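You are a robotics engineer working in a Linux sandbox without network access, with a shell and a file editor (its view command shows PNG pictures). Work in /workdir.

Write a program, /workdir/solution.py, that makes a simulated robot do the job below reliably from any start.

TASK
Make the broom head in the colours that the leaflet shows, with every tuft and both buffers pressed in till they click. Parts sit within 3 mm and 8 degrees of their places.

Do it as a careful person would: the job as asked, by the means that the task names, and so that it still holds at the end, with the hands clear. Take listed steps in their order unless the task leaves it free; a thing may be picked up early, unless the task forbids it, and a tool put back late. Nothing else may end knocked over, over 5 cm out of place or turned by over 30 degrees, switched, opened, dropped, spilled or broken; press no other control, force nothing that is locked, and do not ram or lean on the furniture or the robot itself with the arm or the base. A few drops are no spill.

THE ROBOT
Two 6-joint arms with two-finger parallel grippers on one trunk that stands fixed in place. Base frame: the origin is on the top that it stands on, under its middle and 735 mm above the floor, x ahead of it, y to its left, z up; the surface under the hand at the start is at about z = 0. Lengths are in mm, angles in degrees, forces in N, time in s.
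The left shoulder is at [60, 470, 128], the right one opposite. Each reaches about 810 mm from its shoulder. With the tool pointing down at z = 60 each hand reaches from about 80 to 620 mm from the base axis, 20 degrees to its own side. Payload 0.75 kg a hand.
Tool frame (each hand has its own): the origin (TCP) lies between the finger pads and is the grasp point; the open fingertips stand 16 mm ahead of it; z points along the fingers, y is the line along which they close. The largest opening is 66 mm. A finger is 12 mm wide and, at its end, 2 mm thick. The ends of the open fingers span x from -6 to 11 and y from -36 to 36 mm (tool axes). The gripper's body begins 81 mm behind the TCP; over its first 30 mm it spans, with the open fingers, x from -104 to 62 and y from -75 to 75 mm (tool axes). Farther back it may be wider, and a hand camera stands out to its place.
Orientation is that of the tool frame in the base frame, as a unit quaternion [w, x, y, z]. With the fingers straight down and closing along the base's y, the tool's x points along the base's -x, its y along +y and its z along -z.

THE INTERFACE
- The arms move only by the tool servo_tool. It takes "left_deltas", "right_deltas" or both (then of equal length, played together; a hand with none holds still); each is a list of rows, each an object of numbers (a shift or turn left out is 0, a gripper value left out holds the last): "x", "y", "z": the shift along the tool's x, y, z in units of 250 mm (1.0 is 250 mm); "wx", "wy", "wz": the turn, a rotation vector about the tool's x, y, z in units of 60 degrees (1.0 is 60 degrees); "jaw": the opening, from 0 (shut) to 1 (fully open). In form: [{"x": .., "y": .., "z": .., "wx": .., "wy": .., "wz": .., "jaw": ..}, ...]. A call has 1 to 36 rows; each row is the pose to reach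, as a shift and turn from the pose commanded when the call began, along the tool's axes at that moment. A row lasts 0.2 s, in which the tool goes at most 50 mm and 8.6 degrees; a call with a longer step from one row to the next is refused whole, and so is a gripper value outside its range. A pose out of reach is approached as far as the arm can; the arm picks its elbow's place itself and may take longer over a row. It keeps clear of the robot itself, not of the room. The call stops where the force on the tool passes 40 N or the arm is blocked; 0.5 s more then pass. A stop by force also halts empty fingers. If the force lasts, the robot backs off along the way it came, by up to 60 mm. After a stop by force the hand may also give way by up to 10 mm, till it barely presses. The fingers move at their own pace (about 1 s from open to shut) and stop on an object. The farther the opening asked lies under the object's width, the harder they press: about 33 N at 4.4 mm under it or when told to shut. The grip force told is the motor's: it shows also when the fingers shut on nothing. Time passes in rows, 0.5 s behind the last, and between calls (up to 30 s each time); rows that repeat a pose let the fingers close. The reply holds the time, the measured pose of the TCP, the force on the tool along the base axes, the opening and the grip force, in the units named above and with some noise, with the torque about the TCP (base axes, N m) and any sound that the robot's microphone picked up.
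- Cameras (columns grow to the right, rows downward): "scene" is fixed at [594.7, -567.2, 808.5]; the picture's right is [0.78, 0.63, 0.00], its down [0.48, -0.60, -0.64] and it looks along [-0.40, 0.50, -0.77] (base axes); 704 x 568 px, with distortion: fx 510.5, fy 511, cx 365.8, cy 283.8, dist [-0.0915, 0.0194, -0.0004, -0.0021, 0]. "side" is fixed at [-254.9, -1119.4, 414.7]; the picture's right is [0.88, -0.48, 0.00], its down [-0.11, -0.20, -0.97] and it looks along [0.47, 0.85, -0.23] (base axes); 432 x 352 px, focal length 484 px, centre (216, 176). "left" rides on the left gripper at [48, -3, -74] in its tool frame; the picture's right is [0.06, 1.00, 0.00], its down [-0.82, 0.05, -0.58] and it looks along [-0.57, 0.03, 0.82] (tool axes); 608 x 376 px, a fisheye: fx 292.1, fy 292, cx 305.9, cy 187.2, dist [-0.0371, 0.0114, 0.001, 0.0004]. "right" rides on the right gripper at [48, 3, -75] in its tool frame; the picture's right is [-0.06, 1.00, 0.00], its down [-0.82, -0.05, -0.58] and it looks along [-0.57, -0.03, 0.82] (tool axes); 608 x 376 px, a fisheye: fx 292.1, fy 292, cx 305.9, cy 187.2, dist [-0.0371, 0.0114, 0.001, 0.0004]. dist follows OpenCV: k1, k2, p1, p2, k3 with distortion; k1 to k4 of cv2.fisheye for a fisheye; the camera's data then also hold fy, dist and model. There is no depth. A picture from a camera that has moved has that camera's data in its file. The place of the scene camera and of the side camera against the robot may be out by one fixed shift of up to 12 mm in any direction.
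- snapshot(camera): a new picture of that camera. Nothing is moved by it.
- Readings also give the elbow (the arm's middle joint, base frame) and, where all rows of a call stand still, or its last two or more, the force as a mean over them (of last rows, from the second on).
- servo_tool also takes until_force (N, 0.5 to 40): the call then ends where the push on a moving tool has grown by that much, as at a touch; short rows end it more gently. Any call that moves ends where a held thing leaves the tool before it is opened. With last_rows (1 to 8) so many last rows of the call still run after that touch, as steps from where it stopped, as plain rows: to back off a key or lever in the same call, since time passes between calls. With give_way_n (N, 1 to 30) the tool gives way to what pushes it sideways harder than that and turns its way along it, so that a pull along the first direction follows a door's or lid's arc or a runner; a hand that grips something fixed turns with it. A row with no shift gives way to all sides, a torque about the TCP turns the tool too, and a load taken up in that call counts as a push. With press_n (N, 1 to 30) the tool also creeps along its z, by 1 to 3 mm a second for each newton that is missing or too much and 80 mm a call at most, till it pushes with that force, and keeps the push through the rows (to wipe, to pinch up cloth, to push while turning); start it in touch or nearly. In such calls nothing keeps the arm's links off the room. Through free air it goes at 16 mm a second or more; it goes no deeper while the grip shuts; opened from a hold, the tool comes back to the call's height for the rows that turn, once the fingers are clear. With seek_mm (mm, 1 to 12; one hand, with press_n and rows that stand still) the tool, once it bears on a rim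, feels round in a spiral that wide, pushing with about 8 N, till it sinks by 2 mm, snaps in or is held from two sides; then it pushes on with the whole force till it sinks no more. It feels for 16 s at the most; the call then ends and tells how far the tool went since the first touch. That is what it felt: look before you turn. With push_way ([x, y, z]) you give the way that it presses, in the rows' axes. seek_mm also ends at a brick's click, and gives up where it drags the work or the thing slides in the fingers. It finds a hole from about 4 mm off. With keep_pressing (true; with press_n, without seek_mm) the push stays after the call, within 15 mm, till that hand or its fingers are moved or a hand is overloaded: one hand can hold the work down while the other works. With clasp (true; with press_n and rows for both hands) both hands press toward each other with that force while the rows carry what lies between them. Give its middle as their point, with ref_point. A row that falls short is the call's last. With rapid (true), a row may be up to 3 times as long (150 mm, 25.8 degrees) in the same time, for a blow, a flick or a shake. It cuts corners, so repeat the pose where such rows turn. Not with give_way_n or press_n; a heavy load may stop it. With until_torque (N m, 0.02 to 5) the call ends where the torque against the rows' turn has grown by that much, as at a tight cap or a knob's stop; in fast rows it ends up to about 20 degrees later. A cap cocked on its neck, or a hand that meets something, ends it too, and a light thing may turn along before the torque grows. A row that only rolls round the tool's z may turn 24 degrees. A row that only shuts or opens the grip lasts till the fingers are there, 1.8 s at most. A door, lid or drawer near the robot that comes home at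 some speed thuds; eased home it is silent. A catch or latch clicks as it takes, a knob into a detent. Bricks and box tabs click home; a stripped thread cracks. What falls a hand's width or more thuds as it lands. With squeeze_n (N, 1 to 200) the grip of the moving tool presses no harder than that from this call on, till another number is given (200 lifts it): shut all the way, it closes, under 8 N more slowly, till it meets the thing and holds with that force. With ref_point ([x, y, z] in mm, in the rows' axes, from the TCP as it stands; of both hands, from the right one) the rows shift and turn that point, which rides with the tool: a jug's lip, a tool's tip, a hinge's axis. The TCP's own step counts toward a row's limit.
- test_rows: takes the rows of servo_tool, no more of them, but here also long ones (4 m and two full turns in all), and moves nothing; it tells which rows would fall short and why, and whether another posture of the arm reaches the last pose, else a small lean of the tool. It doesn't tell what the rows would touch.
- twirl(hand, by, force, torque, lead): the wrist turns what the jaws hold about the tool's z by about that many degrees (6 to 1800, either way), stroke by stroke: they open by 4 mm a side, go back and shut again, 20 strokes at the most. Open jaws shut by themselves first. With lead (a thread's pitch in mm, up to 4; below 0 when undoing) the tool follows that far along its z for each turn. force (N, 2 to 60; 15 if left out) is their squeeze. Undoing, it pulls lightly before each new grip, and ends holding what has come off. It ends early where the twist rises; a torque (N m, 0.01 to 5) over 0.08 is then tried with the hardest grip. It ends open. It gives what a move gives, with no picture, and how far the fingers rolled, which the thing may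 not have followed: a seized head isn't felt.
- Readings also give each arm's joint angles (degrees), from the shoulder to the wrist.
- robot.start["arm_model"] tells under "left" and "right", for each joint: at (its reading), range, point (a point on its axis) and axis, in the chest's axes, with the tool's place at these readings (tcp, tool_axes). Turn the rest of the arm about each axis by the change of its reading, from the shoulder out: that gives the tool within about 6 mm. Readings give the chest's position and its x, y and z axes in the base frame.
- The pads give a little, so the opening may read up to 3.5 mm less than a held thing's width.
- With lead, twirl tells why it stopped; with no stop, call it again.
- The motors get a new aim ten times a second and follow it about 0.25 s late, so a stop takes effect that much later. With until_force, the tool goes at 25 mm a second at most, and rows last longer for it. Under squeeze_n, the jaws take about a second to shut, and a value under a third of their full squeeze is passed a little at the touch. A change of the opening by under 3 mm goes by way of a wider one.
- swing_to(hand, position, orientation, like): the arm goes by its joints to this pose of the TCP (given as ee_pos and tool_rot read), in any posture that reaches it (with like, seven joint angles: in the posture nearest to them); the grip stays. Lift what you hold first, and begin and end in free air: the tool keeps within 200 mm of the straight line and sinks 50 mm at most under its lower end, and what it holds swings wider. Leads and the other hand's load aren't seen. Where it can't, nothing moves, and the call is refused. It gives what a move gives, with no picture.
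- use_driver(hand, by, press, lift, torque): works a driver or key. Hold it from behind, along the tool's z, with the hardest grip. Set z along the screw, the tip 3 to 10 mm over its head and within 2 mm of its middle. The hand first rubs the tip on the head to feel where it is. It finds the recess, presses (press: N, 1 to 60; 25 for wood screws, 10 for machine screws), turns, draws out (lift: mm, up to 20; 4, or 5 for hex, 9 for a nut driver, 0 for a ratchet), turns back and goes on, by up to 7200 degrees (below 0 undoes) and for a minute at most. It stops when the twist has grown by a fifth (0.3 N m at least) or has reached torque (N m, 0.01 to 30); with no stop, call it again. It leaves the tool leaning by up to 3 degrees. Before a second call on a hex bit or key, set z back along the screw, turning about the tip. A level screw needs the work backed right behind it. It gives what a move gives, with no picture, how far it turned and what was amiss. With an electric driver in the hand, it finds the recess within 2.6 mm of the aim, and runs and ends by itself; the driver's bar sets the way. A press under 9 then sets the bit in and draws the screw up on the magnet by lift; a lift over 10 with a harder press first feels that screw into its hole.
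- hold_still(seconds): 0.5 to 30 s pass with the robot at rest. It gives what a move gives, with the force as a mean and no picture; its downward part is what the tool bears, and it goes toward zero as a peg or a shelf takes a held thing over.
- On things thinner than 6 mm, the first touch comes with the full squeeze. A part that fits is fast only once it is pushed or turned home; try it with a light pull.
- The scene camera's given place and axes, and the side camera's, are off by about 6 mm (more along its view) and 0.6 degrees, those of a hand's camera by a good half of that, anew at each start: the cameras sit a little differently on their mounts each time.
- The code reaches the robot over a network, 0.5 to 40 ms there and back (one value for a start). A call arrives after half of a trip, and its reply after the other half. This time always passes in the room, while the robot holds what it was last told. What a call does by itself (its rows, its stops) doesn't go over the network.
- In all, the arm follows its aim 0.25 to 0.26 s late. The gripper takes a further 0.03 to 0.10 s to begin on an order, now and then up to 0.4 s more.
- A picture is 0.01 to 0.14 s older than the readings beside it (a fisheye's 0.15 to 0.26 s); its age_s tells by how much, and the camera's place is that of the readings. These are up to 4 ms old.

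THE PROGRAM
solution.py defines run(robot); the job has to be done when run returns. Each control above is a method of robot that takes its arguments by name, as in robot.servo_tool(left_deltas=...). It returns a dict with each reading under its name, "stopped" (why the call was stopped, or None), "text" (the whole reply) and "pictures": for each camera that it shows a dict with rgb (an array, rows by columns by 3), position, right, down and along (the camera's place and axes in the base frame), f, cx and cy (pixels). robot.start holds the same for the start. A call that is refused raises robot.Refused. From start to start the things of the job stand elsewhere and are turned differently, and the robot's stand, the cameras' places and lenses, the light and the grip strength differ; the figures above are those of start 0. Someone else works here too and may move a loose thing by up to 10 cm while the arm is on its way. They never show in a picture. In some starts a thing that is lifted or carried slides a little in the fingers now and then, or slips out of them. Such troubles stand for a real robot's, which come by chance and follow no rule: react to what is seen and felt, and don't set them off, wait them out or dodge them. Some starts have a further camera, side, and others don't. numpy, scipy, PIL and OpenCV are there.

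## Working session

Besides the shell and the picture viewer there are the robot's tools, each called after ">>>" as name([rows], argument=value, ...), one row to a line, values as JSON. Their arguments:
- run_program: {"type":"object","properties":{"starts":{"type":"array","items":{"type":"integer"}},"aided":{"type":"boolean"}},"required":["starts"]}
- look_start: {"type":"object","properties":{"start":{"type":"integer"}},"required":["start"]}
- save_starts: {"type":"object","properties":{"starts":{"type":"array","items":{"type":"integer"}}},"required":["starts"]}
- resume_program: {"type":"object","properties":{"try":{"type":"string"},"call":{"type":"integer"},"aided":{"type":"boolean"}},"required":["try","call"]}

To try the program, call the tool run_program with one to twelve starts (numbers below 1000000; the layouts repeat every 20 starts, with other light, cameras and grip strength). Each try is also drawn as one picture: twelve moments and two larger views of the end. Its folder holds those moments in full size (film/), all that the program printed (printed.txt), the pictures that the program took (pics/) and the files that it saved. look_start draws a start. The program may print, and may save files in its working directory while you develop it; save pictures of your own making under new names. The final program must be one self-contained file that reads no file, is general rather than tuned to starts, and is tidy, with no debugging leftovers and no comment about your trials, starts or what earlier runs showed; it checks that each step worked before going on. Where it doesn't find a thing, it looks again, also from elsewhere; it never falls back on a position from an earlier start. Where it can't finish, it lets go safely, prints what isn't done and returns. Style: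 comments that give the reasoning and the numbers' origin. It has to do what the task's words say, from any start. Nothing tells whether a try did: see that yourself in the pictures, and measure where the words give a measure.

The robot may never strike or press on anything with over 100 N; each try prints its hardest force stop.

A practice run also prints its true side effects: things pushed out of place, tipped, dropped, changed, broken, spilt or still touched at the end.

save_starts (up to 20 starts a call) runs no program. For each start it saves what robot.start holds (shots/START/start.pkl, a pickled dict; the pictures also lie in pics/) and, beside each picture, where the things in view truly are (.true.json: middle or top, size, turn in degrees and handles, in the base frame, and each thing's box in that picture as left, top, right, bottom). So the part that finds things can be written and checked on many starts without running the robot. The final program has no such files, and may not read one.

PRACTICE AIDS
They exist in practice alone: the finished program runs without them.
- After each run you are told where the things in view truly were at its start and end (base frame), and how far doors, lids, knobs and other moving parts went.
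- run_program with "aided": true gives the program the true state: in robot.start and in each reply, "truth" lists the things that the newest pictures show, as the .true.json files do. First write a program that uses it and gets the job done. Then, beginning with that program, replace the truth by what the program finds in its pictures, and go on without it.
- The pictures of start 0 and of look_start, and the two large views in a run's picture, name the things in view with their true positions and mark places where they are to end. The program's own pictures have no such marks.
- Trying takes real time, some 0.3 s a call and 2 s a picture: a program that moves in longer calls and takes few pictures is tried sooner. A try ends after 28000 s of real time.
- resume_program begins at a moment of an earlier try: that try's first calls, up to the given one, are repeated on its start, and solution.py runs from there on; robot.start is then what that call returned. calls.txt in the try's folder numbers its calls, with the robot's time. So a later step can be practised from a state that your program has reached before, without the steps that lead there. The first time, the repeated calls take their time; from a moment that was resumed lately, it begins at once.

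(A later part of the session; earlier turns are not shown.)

```bash
cd /workdir && cat src/c_view.py src/d_fit.py
```

```text
class View:
    """A picture of a hand's fisheye camera, with the camera's true pose."""

    def __init__(self, arm, picture):
        self.arm, self.q, self.gap = arm, arm.q, arm.gap
        self.rgb = picture["rgb"].astype(np.float32)
        self.focal = np.array([picture["f"], picture["fy"]])
        self.middle = np.array([picture["cx"], picture["cy"]])
        self.dist = np.r_[picture["dist"][::-1], 1.0]
        p, axes = arm.read_pose
        given = np.array([picture["right"], picture["down"], picture["along"]]).T
        self.mount = axes.T @ (picture["position"] - p), axes.T @ Rotation.from_matrix(given).as_matrix()
        self.holes = np.zeros((0, 2))       # pixels of the middles of holes
        self.named = []                     # (plate, which of its holes, their pixels)
        self.slopes, self.colour, self.evidence = {}, None, None
        self.place(arm.error)

    def place(self, error):
        self.tool = p, axes = self.arm.true_pose(self.q, error)
        self.eye = p + axes @ (self.mount[0] + error[6:9])
        self.axes = axes @ turn(error[9:12]) @ self.mount[1]

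    @cached_property
    def clear(self):
        """1 where the picture shows the scene, 0 on the fingers and outside the lens's circle."""
        mask = np.zeros(self.rgb.shape[:2], np.uint8)
        cv2.circle(mask, self.middle.astype(int), int(1.04 * self.focal[0]), 1, -1)
        corners = np.array([(x, y + self.gap / 2, z) for z, xs, ys in ((16, (-1, 10), (0, 2)), (-62, (-22, 33), (0, 36)))
                            for x in xs for y in ys])
        share = np.linspace(0, 1, 6)[:, None, None, None]
        edges = (share * corners[:, None] + (1 - share) * corners).reshape(-1, 3)
        for side in (1, -1):
            pixels = self.project(self.tool[0] + (edges * [1, side, 1]) @ self.tool[1].T)
            cv2.fillConvexPoly(mask, cv2.convexHull(pixels.astype(np.int32)), 0)
        return cv2.erode(mask, np.ones((7, 7))).astype(np.float32)

    def project(self, points):
        x = (np.asarray(points, float) - self.eye) @ self.axes
        r = np.hypot(x[..., 0], x[..., 1]) + 1e-9
        angle = np.minimum(np.arctan2(r, x[..., 2]), 1.6)
        return self.middle + self.focal * x[..., :2] * (angle * np.polyval(self.dist, angle ** 2) / r)[..., None]

    def rays(self, pixels):
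        x = (np.asarray(pixels, float) - self.middle) / self.focal
        bent = np.linalg.norm(x, axis=-1, keepdims=True) + 1e-9
        angle = bent
        for _ in range(6):
            angle = bent / np.polyval(self.dist, angle ** 2)
        return np.concatenate([x * np.sin(angle) / bent, np.cos(angle)], axis=-1) @ self.axes.T

    def on_plane(self, pixels, z):
        rays = self.rays(pixels)
        return self.eye + rays * (z - self.eye[2]) / rays[..., 2:]

    def gradients(self, blur):
        """Change per pixel, along rows and columns, of log brightness and (weighted up) of two hues."""
        if blur not in self.slopes:
            r, g, b = np.log(cv2.GaussianBlur(self.rgb, (0, 0), blur) + 15).transpose(2, 0, 1)
            dv, du = np.gradient(np.dstack([(r + g + b) / 3, 1.5 * (b - r), 1.5 * (g - r)]), axis=(0, 1))
            self.slopes[blur] = du.astype(np.float32), dv.astype(np.float32)
        return self.slopes[blur]

    def sample(self, image, points):
        return self.at(image, self.project(points))

    @staticmethod
    def at(image, pixels):
        """The image at pixels of any shape; 0 outside it."""
        flat = pixels.reshape(-1, 2).astype(np.float32)
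        padded = np.concatenate([flat, np.zeros((-len(flat) % 512, 2), np.float32)]).reshape(-1, 512, 2)
        out = cv2.remap(image, padded, None, cv2.INTER_LINEAR).reshape((-1,) + image.shape[2:])
        return out[:len(flat)].reshape(pixels.shape[:-1] + image.shape[2:])


def level_grid(xs, ys, z):
    x, y = np.meshgrid(xs, ys, indexing="ij")
    return np.stack([x, y, np.full(x.shape, float(z))], axis=-1)


def ring(n):
    angles = np.arange(n) * 2 * np.pi / n
    return np.c_[np.cos(angles), np.sin(angles), np.zeros(n)]


def fit_rim(view, image, centre, radius, span=3.0):
    """Fit a level circle that is dark inside. Gives its centre, its radius and the share of its rim seen."""
    spokes, radii = ring(32), np.arange(radius - span, radius + span + 0.01, 0.2)
    basis, centre = np.c_[spokes[:, :2], np.ones(32)], np.array(centre, float)
    for _ in range(3):
        profiles = view.sample(image, centre + spokes[:, None] * radii[:, None])
        found = radii[ndimage.gaussian_filter1d(profiles, 1.5, axis=1, order=1).argmax(axis=1)]
        weight = np.ones(32)
        for _ in range(5):
            fit = np.linalg.lstsq(basis * weight[:, None], found * weight, rcond=None)[0]
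            weight = 1 / np.hypot(1, (found - basis @ fit) / 0.4)
        centre[:2] += fit[:2]
    return centre, fit[2], np.mean(np.abs(found - basis @ fit) < 0.6)


def find_holes(view, z=30.0):
    """Pixels of the middles of all holes in full view: dark discs of a hole's size in a lighter surface."""
    red = cv2.GaussianBlur(view.rgb[..., 0], (0, 0), 0.6)       # both woods are lightest in red
    grid = level_grid(np.arange(120.0, 500), np.arange(-500.0, 500), z)
    flat = np.log(view.sample(red, grid) + 8)
    r = np.hypot(*np.mgrid[-12:13, -12:13])
    inside = cv2.filter2D(flat, -1, ((r < 5) / np.sum(r < 5)).astype(np.float32))
    around = cv2.erode(cv2.GaussianBlur(flat, (0, 0), 1), ((r > 9.5) & (r < 11)).astype(np.uint8))
    score = around - inside
    pixels = []
    for i, j in np.argwhere((score == ndimage.maximum_filter(score, 15)) & (score > 0.2)):
        centre, radius, seen = fit_rim(view, red, grid[i, j], HOLE_R)
        if seen > 0.8 and abs(radius - HOLE_R) < 1.4:
            pixels.append(view.project(centre))
    return np.array(pixels).reshape(-1, 2)


class Plate:
    """The stock or a rack: a level pattern of holes at (x, y, z, yaw)."""

    def __init__(self, pattern, place):
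        self.pattern, self.place = pattern, np.array(place, float)

    def at(self, local):
        """Base frame of points given in the plate's own frame."""
        return self.place[:3] + np.asarray(local, float) @ rz(self.place[3]).T

    def local(self, points):
        return (points - self.place[:3]) @ rz(self.place[3])

    @property
    def holes(self):
        return self.at(np.c_[self.pattern, np.zeros(len(self.pattern))])


def match_pattern(points, pattern, yaws, near=None, within=0.0):
    """The (x, y, yaw) that lays most of the pattern on the points, and the pairs (point, hole) that it makes."""
    best = 0.0, None, None
    for yaw in yaws:
        turned = pattern @ rz(yaw)[:2, :2].T
        shifts = (points[:, None] - turned).reshape(-1, 2)
        if near is not None:
            shifts = shifts[np.linalg.norm(shifts - near, axis=1) < within]
        if len(shifts):
            apart = np.linalg.norm(points[None, :, None] - turned - shifts[:, None, None], axis=3)
            scores = np.exp(-(apart.min(axis=1) / 7) ** 2).sum(axis=1)
            k = scores.argmax()
            if scores[k] > best[0]:
                best = scores[k], (*shifts[k], yaw), apart[k]
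    if best[1] is None:
        return None, np.zeros((0, 2), int)
    return best[1], np.argwhere((best[2] < 11) & (best[2] == best[2].min(axis=0)))


class Calibration:
    """Fits the arms' errors and the plates' places to all the holes that the hand cameras have seen.

    The readings are some degrees off, but nearly all of that is a fixed zero in each joint and the
    camera's seat on its mount, and pictures of the known hole patterns from several sides fix those.
    """

    # What each term of Arm.error is expected to be, after the robot's description.
    SPREAD = np.array([2.0] * 6 + [3.0] * 3 + [0.35] * 3 + [0.3, 0.3] + [2.0, 3.0, 4.0])

    def __init__(self, arms):
        self.arms, self.views, self.stock, self.racks = arms, [], None, []

    @property
    def plates(self):
        return [self.stock] + self.racks

    def add(self, view, refit=True):
        """Name the holes in a view and use them. Gives the number of the stock's holes among them."""
        view.holes = left = find_holes(view)
        known = any(v.arm is view.arm for v in self.views)
        if self.stock is None:
            place, pairs = match_pattern(view.on_plane(left, STOCK_Z)[:, :2], STOCK_HOLES, range(-30, 31, 2))
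            if len(set(pairs[:, 1] % 7)) < 7 or len(pairs) < 11:    # short of that, it might be a column off
                return 0
            self.stock = Plate(STOCK_HOLES, (*place[:2], STOCK_Z, place[2]))
        for plate in self.plates:
            points = view.on_plane(left, plate.place[2])[:, :2]
            yaws = plate.place[3] + (np.arange(-4, 5, 2) if known else np.arange(-10, 11, 2))
            _, pairs = match_pattern(points, plate.pattern, yaws, plate.place[:2], 18 if known else 60)
            if not known and plate is self.stock and (len(set(pairs[:, 1] % 7)) < 7 or len(pairs) < 11):
                return 0
            if len(pairs) >= 2 and (known or plate is self.stock):
                view.named.append((plate, pairs[:, 1], left[pairs[:, 0]]))
                left = np.delete(left, pairs[:, 0], axis=0)
        if known and len(self.racks) < 2:
            points = view.on_plane(left, RACK_Z)[:, :2]
            place, pairs = match_pattern(points, RACK_HOLES, self.stock.place[3] + np.arange(-4, 5, 2))
            if len(pairs) >= 6 and all(np.linalg.norm(r.place[:2] - place[:2]) > 150 for r in self.plates):
                self.racks.append(Plate(RACK_HOLES, (*place[:2], RACK_Z, place[2])))
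                view.named.append((self.racks[-1], pairs[:, 1], left[pairs[:, 0]]))
        if view.named:
            self.views.append(view)
            if refit:
                self.fit()
        return sum(len(which) for plate, which, _ in view.named if plate is self.stock)

    def fit(self):
        def misfit(values):
            for arm, error in zip(self.arms, values[:34].reshape(2, -1)):
                arm.error = error
            for plate, place in zip(self.plates, values[34:].reshape(-1, 3)):
                plate.place[[0, 1, 3]] = place      # heights are reckoned from the plates
            holes = {plate: plate.holes for plate in self.plates}
            out = []
            for view in self.views:
                view.place(view.arm.error)
                seen = view.project(np.concatenate([holes[plate][which] for plate, which, _ in view.named]))
                miss = (seen - np.concatenate([pixels for _, _, pixels in view.named])).ravel() / 0.4
                out.append(miss / (1 + miss ** 2) ** 0.3)       # a wrongly named hole counts for little
            out += [arm.error / self.SPREAD for arm in self.arms]
            return np.concatenate(out)

        start = np.concatenate([arm.error for arm in self.arms] + [plate.place[[0, 1, 3]] for plate in self.plates])
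        misfit(least_squares(misfit, start, x_scale="jac", max_nfev=15, ftol=1e-4).x)


# A tuft from the tip of its peg up: peg, metal ferrule, cone of bristles. A buffer is a disc with a bore.
PEG_R, PEG_LENGTH, FERRULE_R, FERRULE_TO, HEAD_R, HEAD_TO, TUFT_LENGTH = 5.7, 13.5, 7.8, 22.0, 12.3, 78.0, 80.0
TAPER = (HEAD_R - FERRULE_R) / (HEAD_TO - FERRULE_TO)
BUFFER_R, BUFFER_HEIGHT, BORE_R = 17.8, 16.0, 4.3
STRETCH = np.linspace(-1, 1, 5)         # an outline is made of stretches of five points


def ramp(x, zero, one):
    return np.clip((x - zero) / (one - zero), 0, 1)


def cone_radius(h):
    return FERRULE_R + TAPER * (h - FERRULE_TO)


def outline_table(rims, flanks):
    """Stretches of a round part's outline as rows of (h, r, angle, side, then what they count for).

    Angles go round the axis from the side that faces the eye. The last five numbers: weight as a
    colour edge seen end-on and from the side, the same as a silhouette, and the side that metal is on.
    """
    rows = [(h, r, a + 0.33 * STRETCH, 0, *use) for h, r, angles, use in rims for a in angles]
    rows += [(h, r, 0, side, *use) for h, r, use in flanks for side in (-1, 1)]
    return np.array([np.broadcast_arrays(*row, STRETCH)[:-1] for row in rows]).transpose(1, 0, 2)


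NEAR, FAR, ROUND = (-0.8, 0, 0.8), (2.2, 3.14, 4.08), np.arange(8) * np.pi / 4
TUFT_OUTLINE = outline_table(
    [(0, PEG_R, NEAR, (0, 0.4, 0, 0, 0)),
     (PEG_LENGTH, FERRULE_R, NEAR, (0, 2, 0, 0, 1)), (FERRULE_TO, FERRULE_R, NEAR, (0, 2, 0, 0, -1)),
     (HEAD_TO, HEAD_R, NEAR, (0.7, 0.5, 1, 0, 0)), (HEAD_TO + 1, HEAD_R, FAR, (0.7, 0.7, 1, 1, 0))],
    [(6 + 4 * STRETCH, PEG_R, (0, 0.4, 0, 0, 0))]
    + [(h + 5 * STRETCH, cone_radius(h + 5 * STRETCH), (0, 1, 0, 1, 0)) for h in (29, 42, 55, 68)])
BUFFER_OUTLINE = outline_table(
    [(BUFFER_HEIGHT, BORE_R, ROUND, (1, 1, 0, 0, 0)), (BUFFER_HEIGHT, BUFFER_R, FAR, (1, 1, 1, 1, 0)),
     (0, BUFFER_R, NEAR, (1, 1, 1, 1, 0))],
    [(8 + 7 * STRETCH, BUFFER_R, (0, 1, 0, 1, 0))])


class Part:
    """A tuft or a buffer: the middle of its underside (foot) and the way its axis points from there."""

    def __init__(self, kind, foot, axis=UP):
        self.kind, self.foot, self.axis = kind, np.array(foot, float), np.array(axis, float)
        self.is_tuft = kind != "buffer"
        self.length = TUFT_LENGTH if self.is_tuft else BUFFER_HEIGHT

    @property
    def upright(self):
        return self.axis[2] > 0.97

    def at(self, h):
        return self.foot + np.multiply.outer(h, self.axis)

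    def radius(self, h):
        return cone_radius(np.clip(h, FERRULE_TO, TUFT_LENGTH)) if self.is_tuft else BUFFER_R

    def out_of(self, p, axes):
        """From the frame of a tool with this pose into the base frame."""
        return Part(self.kind, p + axes @ self.foot, axes @ self.axis)

    def into(self, p, axes):
        return Part(self.kind, (self.foot - p) @ axes, self.axis @ axes)

    def distance(self, points):
        """From points to the part's surface; below 0 inside."""
        h = (points - self.foot) @ self.axis
        across = np.linalg.norm(points - self.at(h), axis=-1) - self.radius(h)
        along = np.abs(h - self.length / 2) - self.length / 2
        return np.hypot(np.maximum(across, 0), np.maximum(along, 0)) + np.minimum(np.maximum(across, along), 0)


def outline_match(view, kind, feet, axes, blur, held=False):
    """For each of many poses of a part: how much of its outline the view bears out, and of how much.

    An outline counts where colour changes across it in one sense all along a stretch, where the
    part's own kind ends at it, and where the ferrule makes it lighter and bluer on one side.
    """
    h, r, angle, side, *use = BUFFER_OUTLINE if kind == "buffer" else TUFT_OUTLINE
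    edge_end_on, edge_side, shape_end_on, shape_side, metal = (x[:, 0] for x in use)
    up = np.sum((view.eye - feet) * axes, axis=1, keepdims=True)
    front = view.eye - feet - up * axes
    away = np.linalg.norm(front, axis=1, keepdims=True) + 1e-9
    front /= away
    # A cone's flanks are seen where the line of sight grazes it; from near its axis its head hides them.
    reach = BUFFER_R + 0 * up if kind == "buffer" else cone_radius(up)
    angle = (angle + side * np.arccos(np.clip(reach / away, -1, 1))[..., None])[..., None]
    sideways = ramp(away / np.maximum(up, 1e-9), 0.17, 0.32)
    feet, axes, front = (x[:, None, None] for x in (feet, axes, front))
    centres = feet + h[..., None] * axes
    pixels = view.project(centres + r[..., None] * (np.cos(angle) * front + np.sin(angle) * np.cross(axes, front)))
    normal = np.gradient(pixels, axis=2)[..., ::-1] * [1, -1]
    normal /= np.linalg.norm(normal, axis=-1, keepdims=True) + 1e-9
    du, dv = view.gradients(blur)
    change = (view.at(du, pixels) * normal[..., :1] + view.at(dv, pixels) * normal[..., 1:]).mean(axis=2) * blur
    step = np.where(metal, metal * (change @ [0.5, 0.8, 0.3]), np.linalg.norm(change, axis=-1))
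    edge = step / (np.abs(step) + 0.12)
    # The silhouette is tested 2 mm to either side of the outline.
    middle = feet + axes * (BUFFER_HEIGHT / 2 if kind == "buffer" else 55)
    outward = np.sign(np.sum((pixels - view.project(middle)) * normal, axis=-1, keepdims=True)) * normal
    outward *= 2 * blur * view.focal[0] / np.linalg.norm(centres - view.eye, axis=-1, keepdims=True)
    own = view.evidence[KINDS.index(kind)]
    shape = (view.at(own, pixels - outward) - view.at(own, pixels + outward)).mean(axis=2)
    seen = 1.0 if held else view.at(view.clear, pixels).min(axis=2)
    edge_weight = seen * (edge_end_on + sideways * (edge_side - edge_end_on))
    shape_weight = seen * (shape_end_on + sideways * (shape_side - shape_end_on)) * 0.6
    return np.sum(edge * edge_weight + shape * shape_weight, axis=1), np.sum(edge_weight + shape_weight, axis=1)


def match(views, kind, feet, axes, blur, held=False):
    """For each pose, how well the views bear out its outline: about 1 for a true one, little where little is seen."""
    feet, axes = np.broadcast_arrays(np.atleast_2d(feet), np.atleast_2d(axes))
    found, sought = np.sum([outline_match(view, kind, feet, axes, blur, held) for view in views], axis=0)
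    return found / (sought + 4) / (0.36 if kind == "cream" else 0.55)     # cream has faint edges on the board


def climb(score, start, steps, rounds):
    """Pattern search with a score that takes many rows at once: the best arguments near start."""
    best, steps = np.array(start, float), np.array(steps, float)
    one = np.concatenate([np.eye(len(best)), -np.eye(len(best))])
    moves = np.unique(np.concatenate([one, (one[:, None] + one).reshape(-1, len(best))]), axis=0)
    moves = moves[np.argsort(np.abs(moves).sum(axis=1))]        # a tie goes to standing still
    for _ in range(rounds):
        for _ in range(8):
            k = score(best + moves * steps).argmax()
            if k == 0:
                break
            best = best + moves[k] * steps
        steps /= 2
    return best


def square(reach, step):
    return level_grid(*[np.arange(-reach, reach + 0.01, step)] * 2, 0).reshape(-1, 3)


def fit_upright(views, part, reach=6.0):
    """Slide an upright part to where it matches best, and give that match."""
    feet = part.foot + square(reach, 1.5)
    foot = feet[match(views, part.kind, feet, UP, 1.4).argmax()]
    xy = climb(lambda v: match(views, part.kind, np.c_[v, np.full(len(v), foot[2])], UP, 0.8), foot[:2], [0.6] * 2, 3)
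    part.foot, part.axis = np.r_[xy, foot[2]], UP
    return match(views, part.kind, part.foot, UP, 0.8)[0]


def bend(part, across, v):
    """Poses near the part's: rows of v move its two ends along two ways across it, and all of it lengthwise."""
    low, high = (16, HEAD_TO) if part.is_tuft else (-24, BUFFER_HEIGHT)
    top = part.at(high) + v[:, :2] @ across
    axes = top - part.at(low) - v[:, 2:4] @ across
    axes /= np.linalg.norm(axes, axis=1, keepdims=True)
    return top - (high - v[:, 4:]) * axes, axes


def fit_free(views, part):
    """Move and turn a part that lies or leans to where it matches best, and give that match."""
    side = unit(np.cross(part.axis, [0.01, 0, 1]))
    across = np.array([side, np.cross(side, part.axis)])
    v = np.zeros(5)
    for blur, step, rounds in ((2.0, 2.5, 1), (1.4, 1.2, 1), (0.8, 0.6, 2)):
        v = climb(lambda v: match(views, part.kind, *bend(part, across, v), blur), v, [step] * 5, rounds)
    (part.foot,), (part.axis,) = bend(part, across, v[None])
    return match(views, part.kind, part.foot, part.axis, 0.8)[0]


def fit_held(view, part, spread=1.0):
    """Move a part that is about there in the hand to where the view shows it, and give the match.

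    The pads centre it between them, but it may lie farther in or out, pivot on them, and slide.
    """
    closing = view.tool[1][:, 1]
    across = np.array([np.cross(closing, part.axis), closing])
    expected = spread * np.array([5, 1.2, 9, 4, 4.0] if part.is_tuft else [5, 1.2, 6, 1.5, 3.0])

    def score(v, blur):
        return match([view], part.kind, *bend(part, across, v), blur, held=True) - 0.02 * np.sum((v / expected) ** 2, axis=1)

    v = np.zeros(5)
    for moved in ((0, 2), (0, 4), (2, 3), (0, 4)):      # two numbers at a time, each over twice what is expected
        trials = np.tile(v, (169, 1))
        trials[:, moved] += square(2, 1 / 3)[:, :2] * expected[list(moved)]
        v = trials[score(trials, 2.0).argmax()]
    for blur, step, rounds in ((1.6, 1.0, 1), (1.0, 0.5, 3)):
        v = climb(lambda v: score(v, blur), v, [step] * 5, rounds)
    (part.foot,), (part.axis,) = bend(part, across, v[None])
    return match([view], part.kind, part.foot, part.axis, 1.0, held=True)[0]
```

```bash
cd /workdir && cat src/e_find.py src/f_plan.py
```

```text
class Bench:
    """The things that stay put. BOXES are in the stock's frame: (x, y) of the middle, half sizes, top."""

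    BOXES = np.array([(82.5, 0, 167.5, 400, MAT_Z), (125, 230, 50, 115, RACK_Z), (125, -230, 50, 115, RACK_Z),
                      (0, 0, 52, 122, STEP_Z), (0, 0, 30, 190, STEP_Z), (0, 0, 38, 175, STEP_Z),
                      (0, 0, 38, 140, STOCK_Z)])
    SHEET, SHEET_SLOPE = (420, 297), 60     # the leaflet is an A3 sheet on a sloping stand

    def __init__(self, stock, arms):
        self.stock, self.arms, self.sheet = stock, arms, None

    @property
    def seats(self):
        """Where the tip of a peg rests in each hole: the stock's 14, then the racks', which go through."""
        racks = [np.c_[RACK_HOLES + rack, np.full(7, MAT_Z - STOCK_Z)] for rack in self.BOXES[1:3, :2]]
        return self.stock.at(np.concatenate([np.c_[STOCK_HOLES, np.full(14, -HOLE_DEPTH)]] + racks))

    def height(self, points, margin=0.0):
        """The top of what lies under these points; the table is at 0."""
        local = self.stock.local(points)
        top = np.zeros(local.shape[:-1])
        for x, y, half_x, half_y, z in self.BOXES:
            over = (np.abs(local[..., 0] - x) < half_x + margin) & (np.abs(local[..., 1] - y) < half_y + margin)
            top = np.where(over, np.maximum(top, z), top)
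        return top

    def distance_to_uprights(self, points):
        """From points to the leaflet on its stand, the arms' feet and the camera post; below 0 inside."""
        corner, axes = self.sheet
        along, up, out = np.moveaxis((points - corner) @ axes, -1, 0)
        gaps = [np.maximum(np.maximum(out, np.abs(along) - self.SHEET[0] / 2), np.maximum(-up, up - self.SHEET[1]))]
        for centre, radius, top in [((0, 0), 50, 900)] + [(arm.shoulder[:2], 105, 90) for arm in self.arms]:
            gaps.append(np.maximum(np.linalg.norm(points[..., :2] - centre, axis=-1) - radius, points[..., 2] - top))
        return np.min(gaps, axis=0)

    def interpret(self, view):
        """Give a view its colours and its evidence: per pixel, looks like each of KINDS or like none.

        Colours are ratios to the board's colour, which takes out light, exposure and cast. Typical logs
        (lightness, red-green, green-blue): cream (0, .04, .07), golden (-.6, .36, .72), dark (-1.6, .33,
        .27), rubber (-1.35, 0, -.08), stock (-.2, .25, .32), rack (-.85, .4, .25). Cream is so near the
        board's colour that the grain of the bristles has to be there too.
        """
        points = self.stock.at(level_grid(np.arange(-75, 245, 12), np.arange(-390, 391, 12), MAT_Z - STOCK_Z))
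        bare = points[(self.height(points, 12) == MAT_Z) & (view.sample(view.clear, points) > 0.9)]
        bare = bare[np.argsort(np.linalg.norm(bare - view.eye, axis=1))[:300]]
        if len(bare) >= 20:
            view.arm.board_colour = np.median(view.sample(view.rgb, bare), axis=0)
        view.colour = view.rgb / view.arm.board_colour
        r, g, b = np.log(smooth(view.colour, 1) + 0.02).transpose(2, 0, 1)
        light, red, yellow = (r + g + b) / 3, r - g, g - b
        grey = np.log(view.colour.mean(axis=2) + 0.1)
        grain = smooth(np.abs(smooth(grey, 0.7) - smooth(grey, 1.8)), 2)
        cream = (ramp(red + yellow, 0.02, 0.07) * ramp(red + yellow, 0.34, 0.26) * ramp(red, -0.01, 0.015)
                 * ramp(yellow, -0.03, 0.01) * ramp(light, -0.85, -0.55) * ramp(grain, 0.007, 0.014))
        golden = ramp(yellow, 0.42, 0.56) * ramp(red, 0.6, 0.5) * ramp(light, -1.7, -1.4)
        dark = ramp(light, -1.0, -1.3) * ramp(red, 0.12, 0.2) * ramp(red, 0.6, 0.5) * ramp(yellow, 0.62, 0.5)
        rubber = ramp(light, -0.85, -1.1) * ramp(red, 0.14, 0.08)
        # Thin lines are only mixed colours at edges.
        kinds = [smooth(cv2.morphologyEx(x, cv2.MORPH_OPEN, np.ones((5, 5))), 0.8) for x in (cream, golden, dark, rubber)]
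        view.evidence = kinds + [np.clip(1 - sum(kinds), 0, 1)]
        return view

    def find_sheet(self, views):
        """Place the leaflet by its light lower edge against the table behind the board, then by its sides."""
        xs, ys = np.arange(252.0, 330), np.arange(-150.0, 151, 6) - self.stock.place[1]
        light = np.log(mosaic(views, self.stock.at(level_grid(xs, ys, 4 - STOCK_Z))).mean(axis=2) + 0.05)
        rise = np.clip(np.nan_to_num(ndimage.gaussian_filter1d(light, 1.5, axis=0, order=1)), -0.1, 0.1)
        columns, slants = np.arange(len(ys)), np.tan(np.radians(np.arange(-8, 8.1, 0.5)))
        rows = np.arange(len(xs))[:, None, None] - slants[:, None] * (ys - ys.mean())
        lines = ndimage.map_coordinates(rise, [rows, columns + 0 * rows], order=1).mean(axis=2)
        i, k = np.unravel_index(lines.argmax(), lines.shape)
        foot = self.stock.at([xs[i], ys.mean(), 4 - STOCK_Z])
        # Its axes: to the right as it is read, up along the slope, and out of the paper.
        axes = rz(self.stock.place[3] + math.degrees(math.atan(slants[k])) - 90) @ rx(self.SHEET_SLOPE)
        half = self.SHEET[0] // 2
        along = np.arange(-half - 130.0, half + 131, 2)
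        light = np.log(mosaic(views, foot + level_grid(along, np.arange(6, 80, 6), 0) @ axes.T).mean(axis=2) + 0.05)
        rise = np.nan_to_num(ndimage.gaussian_filter1d(light, 1.5, axis=0, order=1)).mean(axis=1)
        self.sheet = foot + axes[:, 0] * (along[(rise[:-half] - rise[half:]).argmax()] + half), axes

    def read_leaflet(self, views):
        """The kind of tuft for each of STOCK_HOLES, from the panel "from above"; None if it is not plain.

        The panel is the sheet's lower right one. It draws the stock as a bar of 134 by 29 mm with
        the tufts as dots, 15.1 by 15.8 mm apart, which are told by their colour against the wood.
        """
        foot, axes = self.sheet
        picture = mosaic(views, foot + level_grid(np.arange(35.0, 215), np.arange(25.0, 110), 0) @ axes.T)
        logs = np.nan_to_num(np.log(picture + 0.05)).astype(np.float32)
        bar = np.pad(np.full((134, 29), 1 / (134 * 29)), 6, constant_values=-1 / (146 * 41 - 134 * 29))
        fits = cv2.matchTemplate(-logs[..., 2], bar.astype(np.float32), cv2.TM_CCORR)
        middle = np.array(np.unravel_index(fits.argmax(), fits.shape)) + (np.array(bar.shape) - 1) / 2
        dots = middle + STOCK_HOLES[:, ::-1] * [-15.1 / 40, 15.8 / 42]
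        dot, left, right = (View.at(smooth(logs, 1.0), (dots + [shift, 0])[:, ::-1]) for shift in (0, -7.5, 7.5))
        red, _, blue = (dot - (left + right) / 2).T
        kinds = np.select([(blue > 0.35) & (red > 0), (blue < 0.2) & (red > -0.05), red < -0.25], KINDS[:3], "")
        return kinds.tolist() if fits.max() > 0.5 and all(kinds) else None


def smooth(image, blur):
    return cv2.GaussianBlur(image, (0, 0), blur)


def mosaic(views, points):
    """The median colour of the points in the views that show them from near; NaN where none does."""
    colours = np.array([np.where(((view.sample(view.clear, points) > 0.9)
                                  & (np.linalg.norm(points - view.eye, axis=-1) < 430))[..., None],
                                 view.sample(view.colour, points), np.nan) for view in views])
    count = np.sum(~np.isnan(colours), axis=0)
    ordered = np.sort(colours, axis=0)      # NaN sorts last
    return sum(np.take_along_axis(ordered, k[None], axis=0)[0] for k in (np.maximum(count - 1, 0) // 2, count // 2)) / 2


def occupancy(views, points):
    """For each kind, 0 to 1: how well the views agree that it fills these points.

    A view in which a point looks like another part says nothing, as that part may stand in the way.
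    """
    votes = np.zeros((5, len(points)), np.float32)
    for view in views:
        weight = ramp(np.linalg.norm(points - view.eye, axis=1), 450, 300)
        near = np.flatnonzero(weight)
        if len(near):
            pixels = view.project(points[near])
            weight = weight[near] * view.at(view.clear, pixels)
            votes[:, near] += [weight * view.at(layer, pixels) for layer in view.evidence]
    return votes[:4] / (votes[:4] + 1.5 * votes[4] + 0.6)


def views_of(views, part, most=7):
    """The nearest views that show most of the part."""
    points = part.at(np.linspace(0, part.length, 5))
    shown = [view for view in views if view.sample(view.clear, points).mean() > 0.55]
    return sorted(shown, key=lambda view: np.linalg.norm(view.eye - points[2]))[:most]


class Search:
    """Finds loose parts in a set of views: the occupancy proposes poses, and their outlines decide."""

    PITCH, ORIGIN = 5.0, np.array([110.0, -570.0, 5.0])     # the grid covers the board and a hand's width round it

    def __init__(self, views, bench, known):
        self.views, self.bench = views, bench
        self.grid = self.ORIGIN + self.PITCH * np.moveaxis(np.indices((104, 229, 24)), 0, -1)
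        free = (self.grid[..., 2] > bench.height(self.grid, 3) + 1) & (bench.distance_to_uprights(self.grid) > 6)
        self.volume = np.zeros((4,) + free.shape, np.float32)
        self.volume[:, free] = occupancy(views, self.grid[free])
        for part in known:
            self.erase(part)

    def filled(self, kind, points):
        cells = np.moveaxis((points - self.ORIGIN) / self.PITCH, -1, 0)
        return ndimage.map_coordinates(self.volume[KINDS.index(kind)], cells, order=1)

    def fill(self, part):
        return self.filled(part.kind, part.at(np.linspace(0.4, 0.9, 6) * part.length)).mean()

    def erase(self, part):
        middle = ((part.at(part.length / 2) - self.ORIGIN) / self.PITCH).astype(int)
        near = tuple(slice(max(0, k - 14), k + 15) for k in middle)
        self.volume[(slice(None),) + near] *= part.distance(self.grid[near]) > 6

    def upright(self, kind):
        """Parts that stand on what is under them, or in a hole there."""
        floor = self.grid[:, :, 0] * [1, 1, 0]
        floor[..., 2] = self.bench.height(floor)
        if kind == "buffer":        # a black disc with none around it
            r = self.PITCH * np.hypot(*np.mgrid[-6:7, -6:7])
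            disc, around = r < 15, (r > 24) & (r < 32)
            signs = ndimage.convolve(self.filled(kind, floor + 11 * UP), disc / disc.sum() - around / around.sum())
        else:
            signs = smooth(np.mean([self.filled(kind, floor + h * UP) for h in range(30, 67, 9)], axis=0), 0.7)
        for place in peaks(signs, 7, 0.3)[:12]:
            x, y, z = floor[place]
            heights = {z, float(self.bench.height(floor[place], 6)), float(self.bench.height(floor[place], -6))}
            if kind != "buffer":
                heights |= {seat[2] for seat in self.bench.seats if math.dist(seat[:2], (x, y)) < 8}
            parts = [Part(kind, (x, y, z)) for z in heights]
            views = views_of(self.views, parts[0])
            if len(views) >= 2:
                yield max(((fit_upright(views, part), part) for part in parts), key=lambda found: found[0])

    def tilted(self, kind):
        """Parts at any angle through the densest spots that are left."""
        n = np.arange(400)
        z = 1 - 1.4 * (n + 0.5) / len(n)        # a spiral of directions, down to 24 degrees under the level
        axes = np.c_[np.sqrt(1 - z * z) * np.cos(2.4 * n), np.sqrt(1 - z * z) * np.sin(2.4 * n), z]
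        for cell in peaks(ndimage.gaussian_filter(self.volume[KINDS.index(kind)], 1.0), 7, 0.3)[:10]:
            if kind == "buffer":
                ways = axes[z > -0.1][::2]
                feet = self.grid[cell] - ways * BUFFER_HEIGHT / 2
            else:
                ways = np.tile(axes, (6, 1))
                feet = self.grid[cell] - ways * np.repeat(np.arange(28, 74, 9), len(n))[:, None]
                sign = np.mean([self.filled(kind, feet + h * ways) for h in range(27, 76, 8)], axis=0)
                sunk = np.any([p[:, 2] < self.bench.height(p, -5) for p in (feet + 5 * ways, feet + 75 * ways)], axis=0)
                best = np.argsort(sunk - sign)[:150]
                feet, ways = feet[best], ways[best]
            views = views_of(self.views, Part(kind, feet[0], ways[0]))
            if len(views) >= 2:
                order = np.argsort(-match(views, kind, feet, ways, 2.0))
                # Which end is the head shows only in the details, so the best pose each way round is refined.
                for k in {order[0], order[(ways[order] @ ways[order[0]] < 0).argmax()]}:
                    part = Part(kind, feet[k], ways[k])
                    yield fit_free(views, part), part

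    def parts(self, wanted):
        """The best parts, as many of each kind as wanted at the most."""
        found, doubtful = [], []

        def take(candidates, least):
            for quality, part in sorted(candidates, key=lambda candidate: -candidate[0]):
                if quality > least and self.fill(part) > 0.2 and sum(p.kind == part.kind for p in found) < wanted[part.kind]:
                    found.append(part)
                    self.erase(part)
                else:
                    doubtful.append((quality, part))

        take([candidate for kind in KINDS if wanted[kind] for candidate in self.upright(kind)], 0.7)
        short = [kind for kind in KINDS if sum(part.kind == kind for part in found) < wanted[kind]]
        take(doubtful + [candidate for kind in short for candidate in self.tilted(kind)], 0.5)
        return found


def peaks(values, width, least):
    """Indices of the local maxima above least, highest first."""
    found = np.argwhere((values == ndimage.maximum_filter(values, width)) & (values > least))
    return sorted(map(tuple, found), key=lambda index: -values[index])
# Heights of the TCP: fingertips clear a set tuft (102 high) at OVER, and so does a held tuft at CARRY.
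OVER, CARRY = 140.0, 190.0


@lru_cache
def hand_points(opening):
    """Points on the fingers, as the hand's camera shows them, and on the body, as the robot's description bounds it."""
    z = np.arange(16.0, -81, -6)
    low, high, thick = (np.interp(-z, (-16, 0, 20, 45, 62), sizes)
                        for sizes in ((-1, -6, -10, -17, -22), (10, 12, 17, 26, 32), (2, 6, 10, 16, 26)))
    fingers = [np.c_[x, side * (opening / 2 + y), z] for x in (low, (low + high) / 2, high)
               for y in (0 * z, thick) for side in (-1, 1)]

    def box(*spans):
        grid = np.stack(np.meshgrid(*[np.linspace(a, b, round((b - a) / 17) + 1) for a, b in spans]), -1).reshape(-1, 3)
        return grid[np.any((grid == grid.min(axis=0)) | (grid == grid.max(axis=0)), axis=1)]

    body = box((-104, 62), (-75, 75), (-111, -81)), box((34, 62), (-17, 17), (-81, -64)), box((-45, 45), (-45, 45), (-240, -111))
    return np.concatenate(fingers), np.concatenate(body)


class Grasp:
    """A way to hold a part: its axis leans against the fingers, foot toward the camera, and a point on it is at pad."""

    def __init__(self, kind, lean, pad, h):
        axis = -ry(lean)[:, 2]
        self.held, self.lean = Part(kind, pad - h * axis, axis), lean
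        self.by_tips = pad[2] > 0

    @staticmethod
    def all_for(kind):
        """Some lean lets the camera see the foot; more gives reach; much takes up what lies, by the fingertips."""
        if kind == "buffer":
            return [Grasp(kind, lean, (4, 0, 10), 10.5) for lean in (8, 18, 28, 45, 90)]
        return ([Grasp(kind, lean, (2.5, 0, 0), 70) for lean in (14, 22, 29, 35)]
                + [Grasp(kind, lean, (4, 0, 7), 62) for lean in (35, 48, 58, 68, 90, -90)])


def opening_for(part, letting_go=False):
    """7 mm to spare on each side when coming down on a part, 3 mm when letting go between others."""
    return 2 * (HEAD_R if part.is_tuft else BUFFER_R) + (6 if letting_go else 14)


def aligned(held, place, axes):
    """The pose nearest to this attitude that has the held part at place."""
    axes = shortest_turn(axes @ held.axis, place.axis) @ axes
    return place.foot - axes @ held.foot, axes


class Planner:
    """Chooses hand, grasp and attitude so that the hand keeps clear of everything, and the next move of a part."""

    def __init__(self, bench, arms):
        self.bench, self.arms = bench, arms

    def crowding(self, p, axes, opening, others):
        """A cost for the hand's way straight down to this pose; infinite if it would touch anything."""
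        fingers, body = (p + points @ axes.T for points in hand_points(opening))
        beside_board = np.abs(self.bench.stock.local(body)[:, 1]) > 400     # other work, up to 45 mm high, lies there
        floor = np.maximum(self.bench.height(body, 10), 45 * beside_board)
        gaps = [(fingers[:, 2] - self.bench.height(fingers, 2)).min() * 4, (body[:, 2] - floor).min() - 4]
        points = np.concatenate([fingers, body])
        gaps.append(self.bench.distance_to_uprights(points).min() - 8)
        low = points[points[:, 2] < 125]
        for other in others:
            near = low[np.linalg.norm(low - other.at(other.length / 2), axis=1) < 100]
            if len(near):
                gaps.append(other.distance(near + np.arange(0, 81, 16)[:, None, None] * UP).min() - 2)
        return np.inf if min(gaps) < 0 else np.sum(6 * np.exp(-np.array(gaps) / 4))

    def best_pose(self, arm, held, place, others, letting_go=False):
        """(cost, pose) of the best turn of the hand about the part's axis that has the held part at place."""
        frame = rz(heading(place.axis)) @ ry(math.degrees(math.acos(min(1, place.axis[2]))))
        upright = shortest_turn(DOWN @ held.axis, UP) @ DOWN
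        poses = []
        for roll in range(0, 360, 15):
            axes = frame @ rz(roll) @ upright
            p = place.foot - axes @ held.foot
            if axes[2, 2] < -0.3 and abs(axes[2, 1]) < 0.35:       # from above, with the fingers side by side
                strain = max(arm.strain(p, axes), arm.strain(np.r_[p[:2], OVER], axes))
                if strain < 1 and arm.strain(*arm.within_reach(np.r_[p[:2], CARRY], axes)) < 1.05:
                    poses.append((2 * strain ** 4 + 5 * abs(axes[2, 1]), (p, axes)))
        best = np.inf, None
        for cost, pose in sorted(poses, key=first):
            if cost < best[0]:
                best = min(best, (cost + self.crowding(*pose, opening_for(held, letting_go), others), pose), key=first)
        return best

    def is_free(self, place, others):
        """No other part is at this place or over it."""
        h = np.linspace(0, place.length, 9)
        column = place.at(h) + np.arange(0, 81, 10)[:, None, None] * UP
        return all((other.distance(column) - place.radius(h)).min() > 3 for other in others)

    def stands(self, kind):
        """Where a part may wait between two grasps: a tuft in a rack or lying on the board, a buffer on the board."""
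        spots = self.bench.stock.at(level_grid((-40, 20, 95, 150, 205), (-340, -260, -70, 0, 70, 260, 340), MAT_Z - STOCK_Z))
        spots = spots[self.bench.height(spots, 30) == MAT_Z]
        if kind == "buffer":
            return [Part(kind, spot) for spot in spots]
        axes = [rz(yaw) @ unit([HEAD_TO, 0, HEAD_R - PEG_R]) for yaw in range(0, 360, 90)]
        lying = [Part(kind, spot + PEG_R * UP - 40 * axis * [1, 1, 0], axis) for spot in spots for axis in axes]
        return ([Part(kind, seat) for seat in self.bench.seats[len(STOCK_HOLES):]]
                + [part for part in lying if np.all(self.bench.height(part.at([0, 40, 80]), 14) == MAT_Z)])

    def next_move(self, part, goals, others, relays):
        """(cost, arm, grasp, pose to pick at, place) for the first leg of the part's best way to a goal.

        The way goes by that many stands. It is found backward from the goals; None if there is none.
        """
        grasps = Grasp.all_for(part.kind)

        @lru_cache(None)
        def way(arm, grasp, place, letting_go):
            if place.is_tuft and not (place.upright or grasp.by_tips) or (place in goals and abs(grasp.lean) > 35):
                return np.inf, None
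            return self.best_pose(arm, grasp.held, place, others, letting_go)

        def best_leg(start, ends):
            best = (np.inf,)
            for grasp in grasps:
                for arm in self.arms:
                    cost = abs(grasp.lean) / 10 + grasp.by_tips
                    if cost + ends[0][0] < best[0]:
                        picking, pose = way(arm, grasp, start, False)
                        for rest, end in ends:
                            total = cost + picking + rest + math.dist(start.foot, end.foot) / 200
                            if total < best[0]:
                                best = min(best, (total + way(arm, grasp, end, True)[0], arm, grasp, pose, end), key=first)
            return best

        ends = [(0, goal) for goal in goals if self.is_free(goal, others)]
        stands = [stand for stand in self.stands(part.kind) if relays and self.is_free(stand, others)]
        for _ in range(relays):
            ends = sorted([(best_leg(stand, ends)[0], stand) for stand in stands if ends], key=first)
            ends = [end for end in ends if end[0] < np.inf]
        move = best_leg(part, ends) if ends else (np.inf,)
        return move if move[0] < np.inf else None
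```

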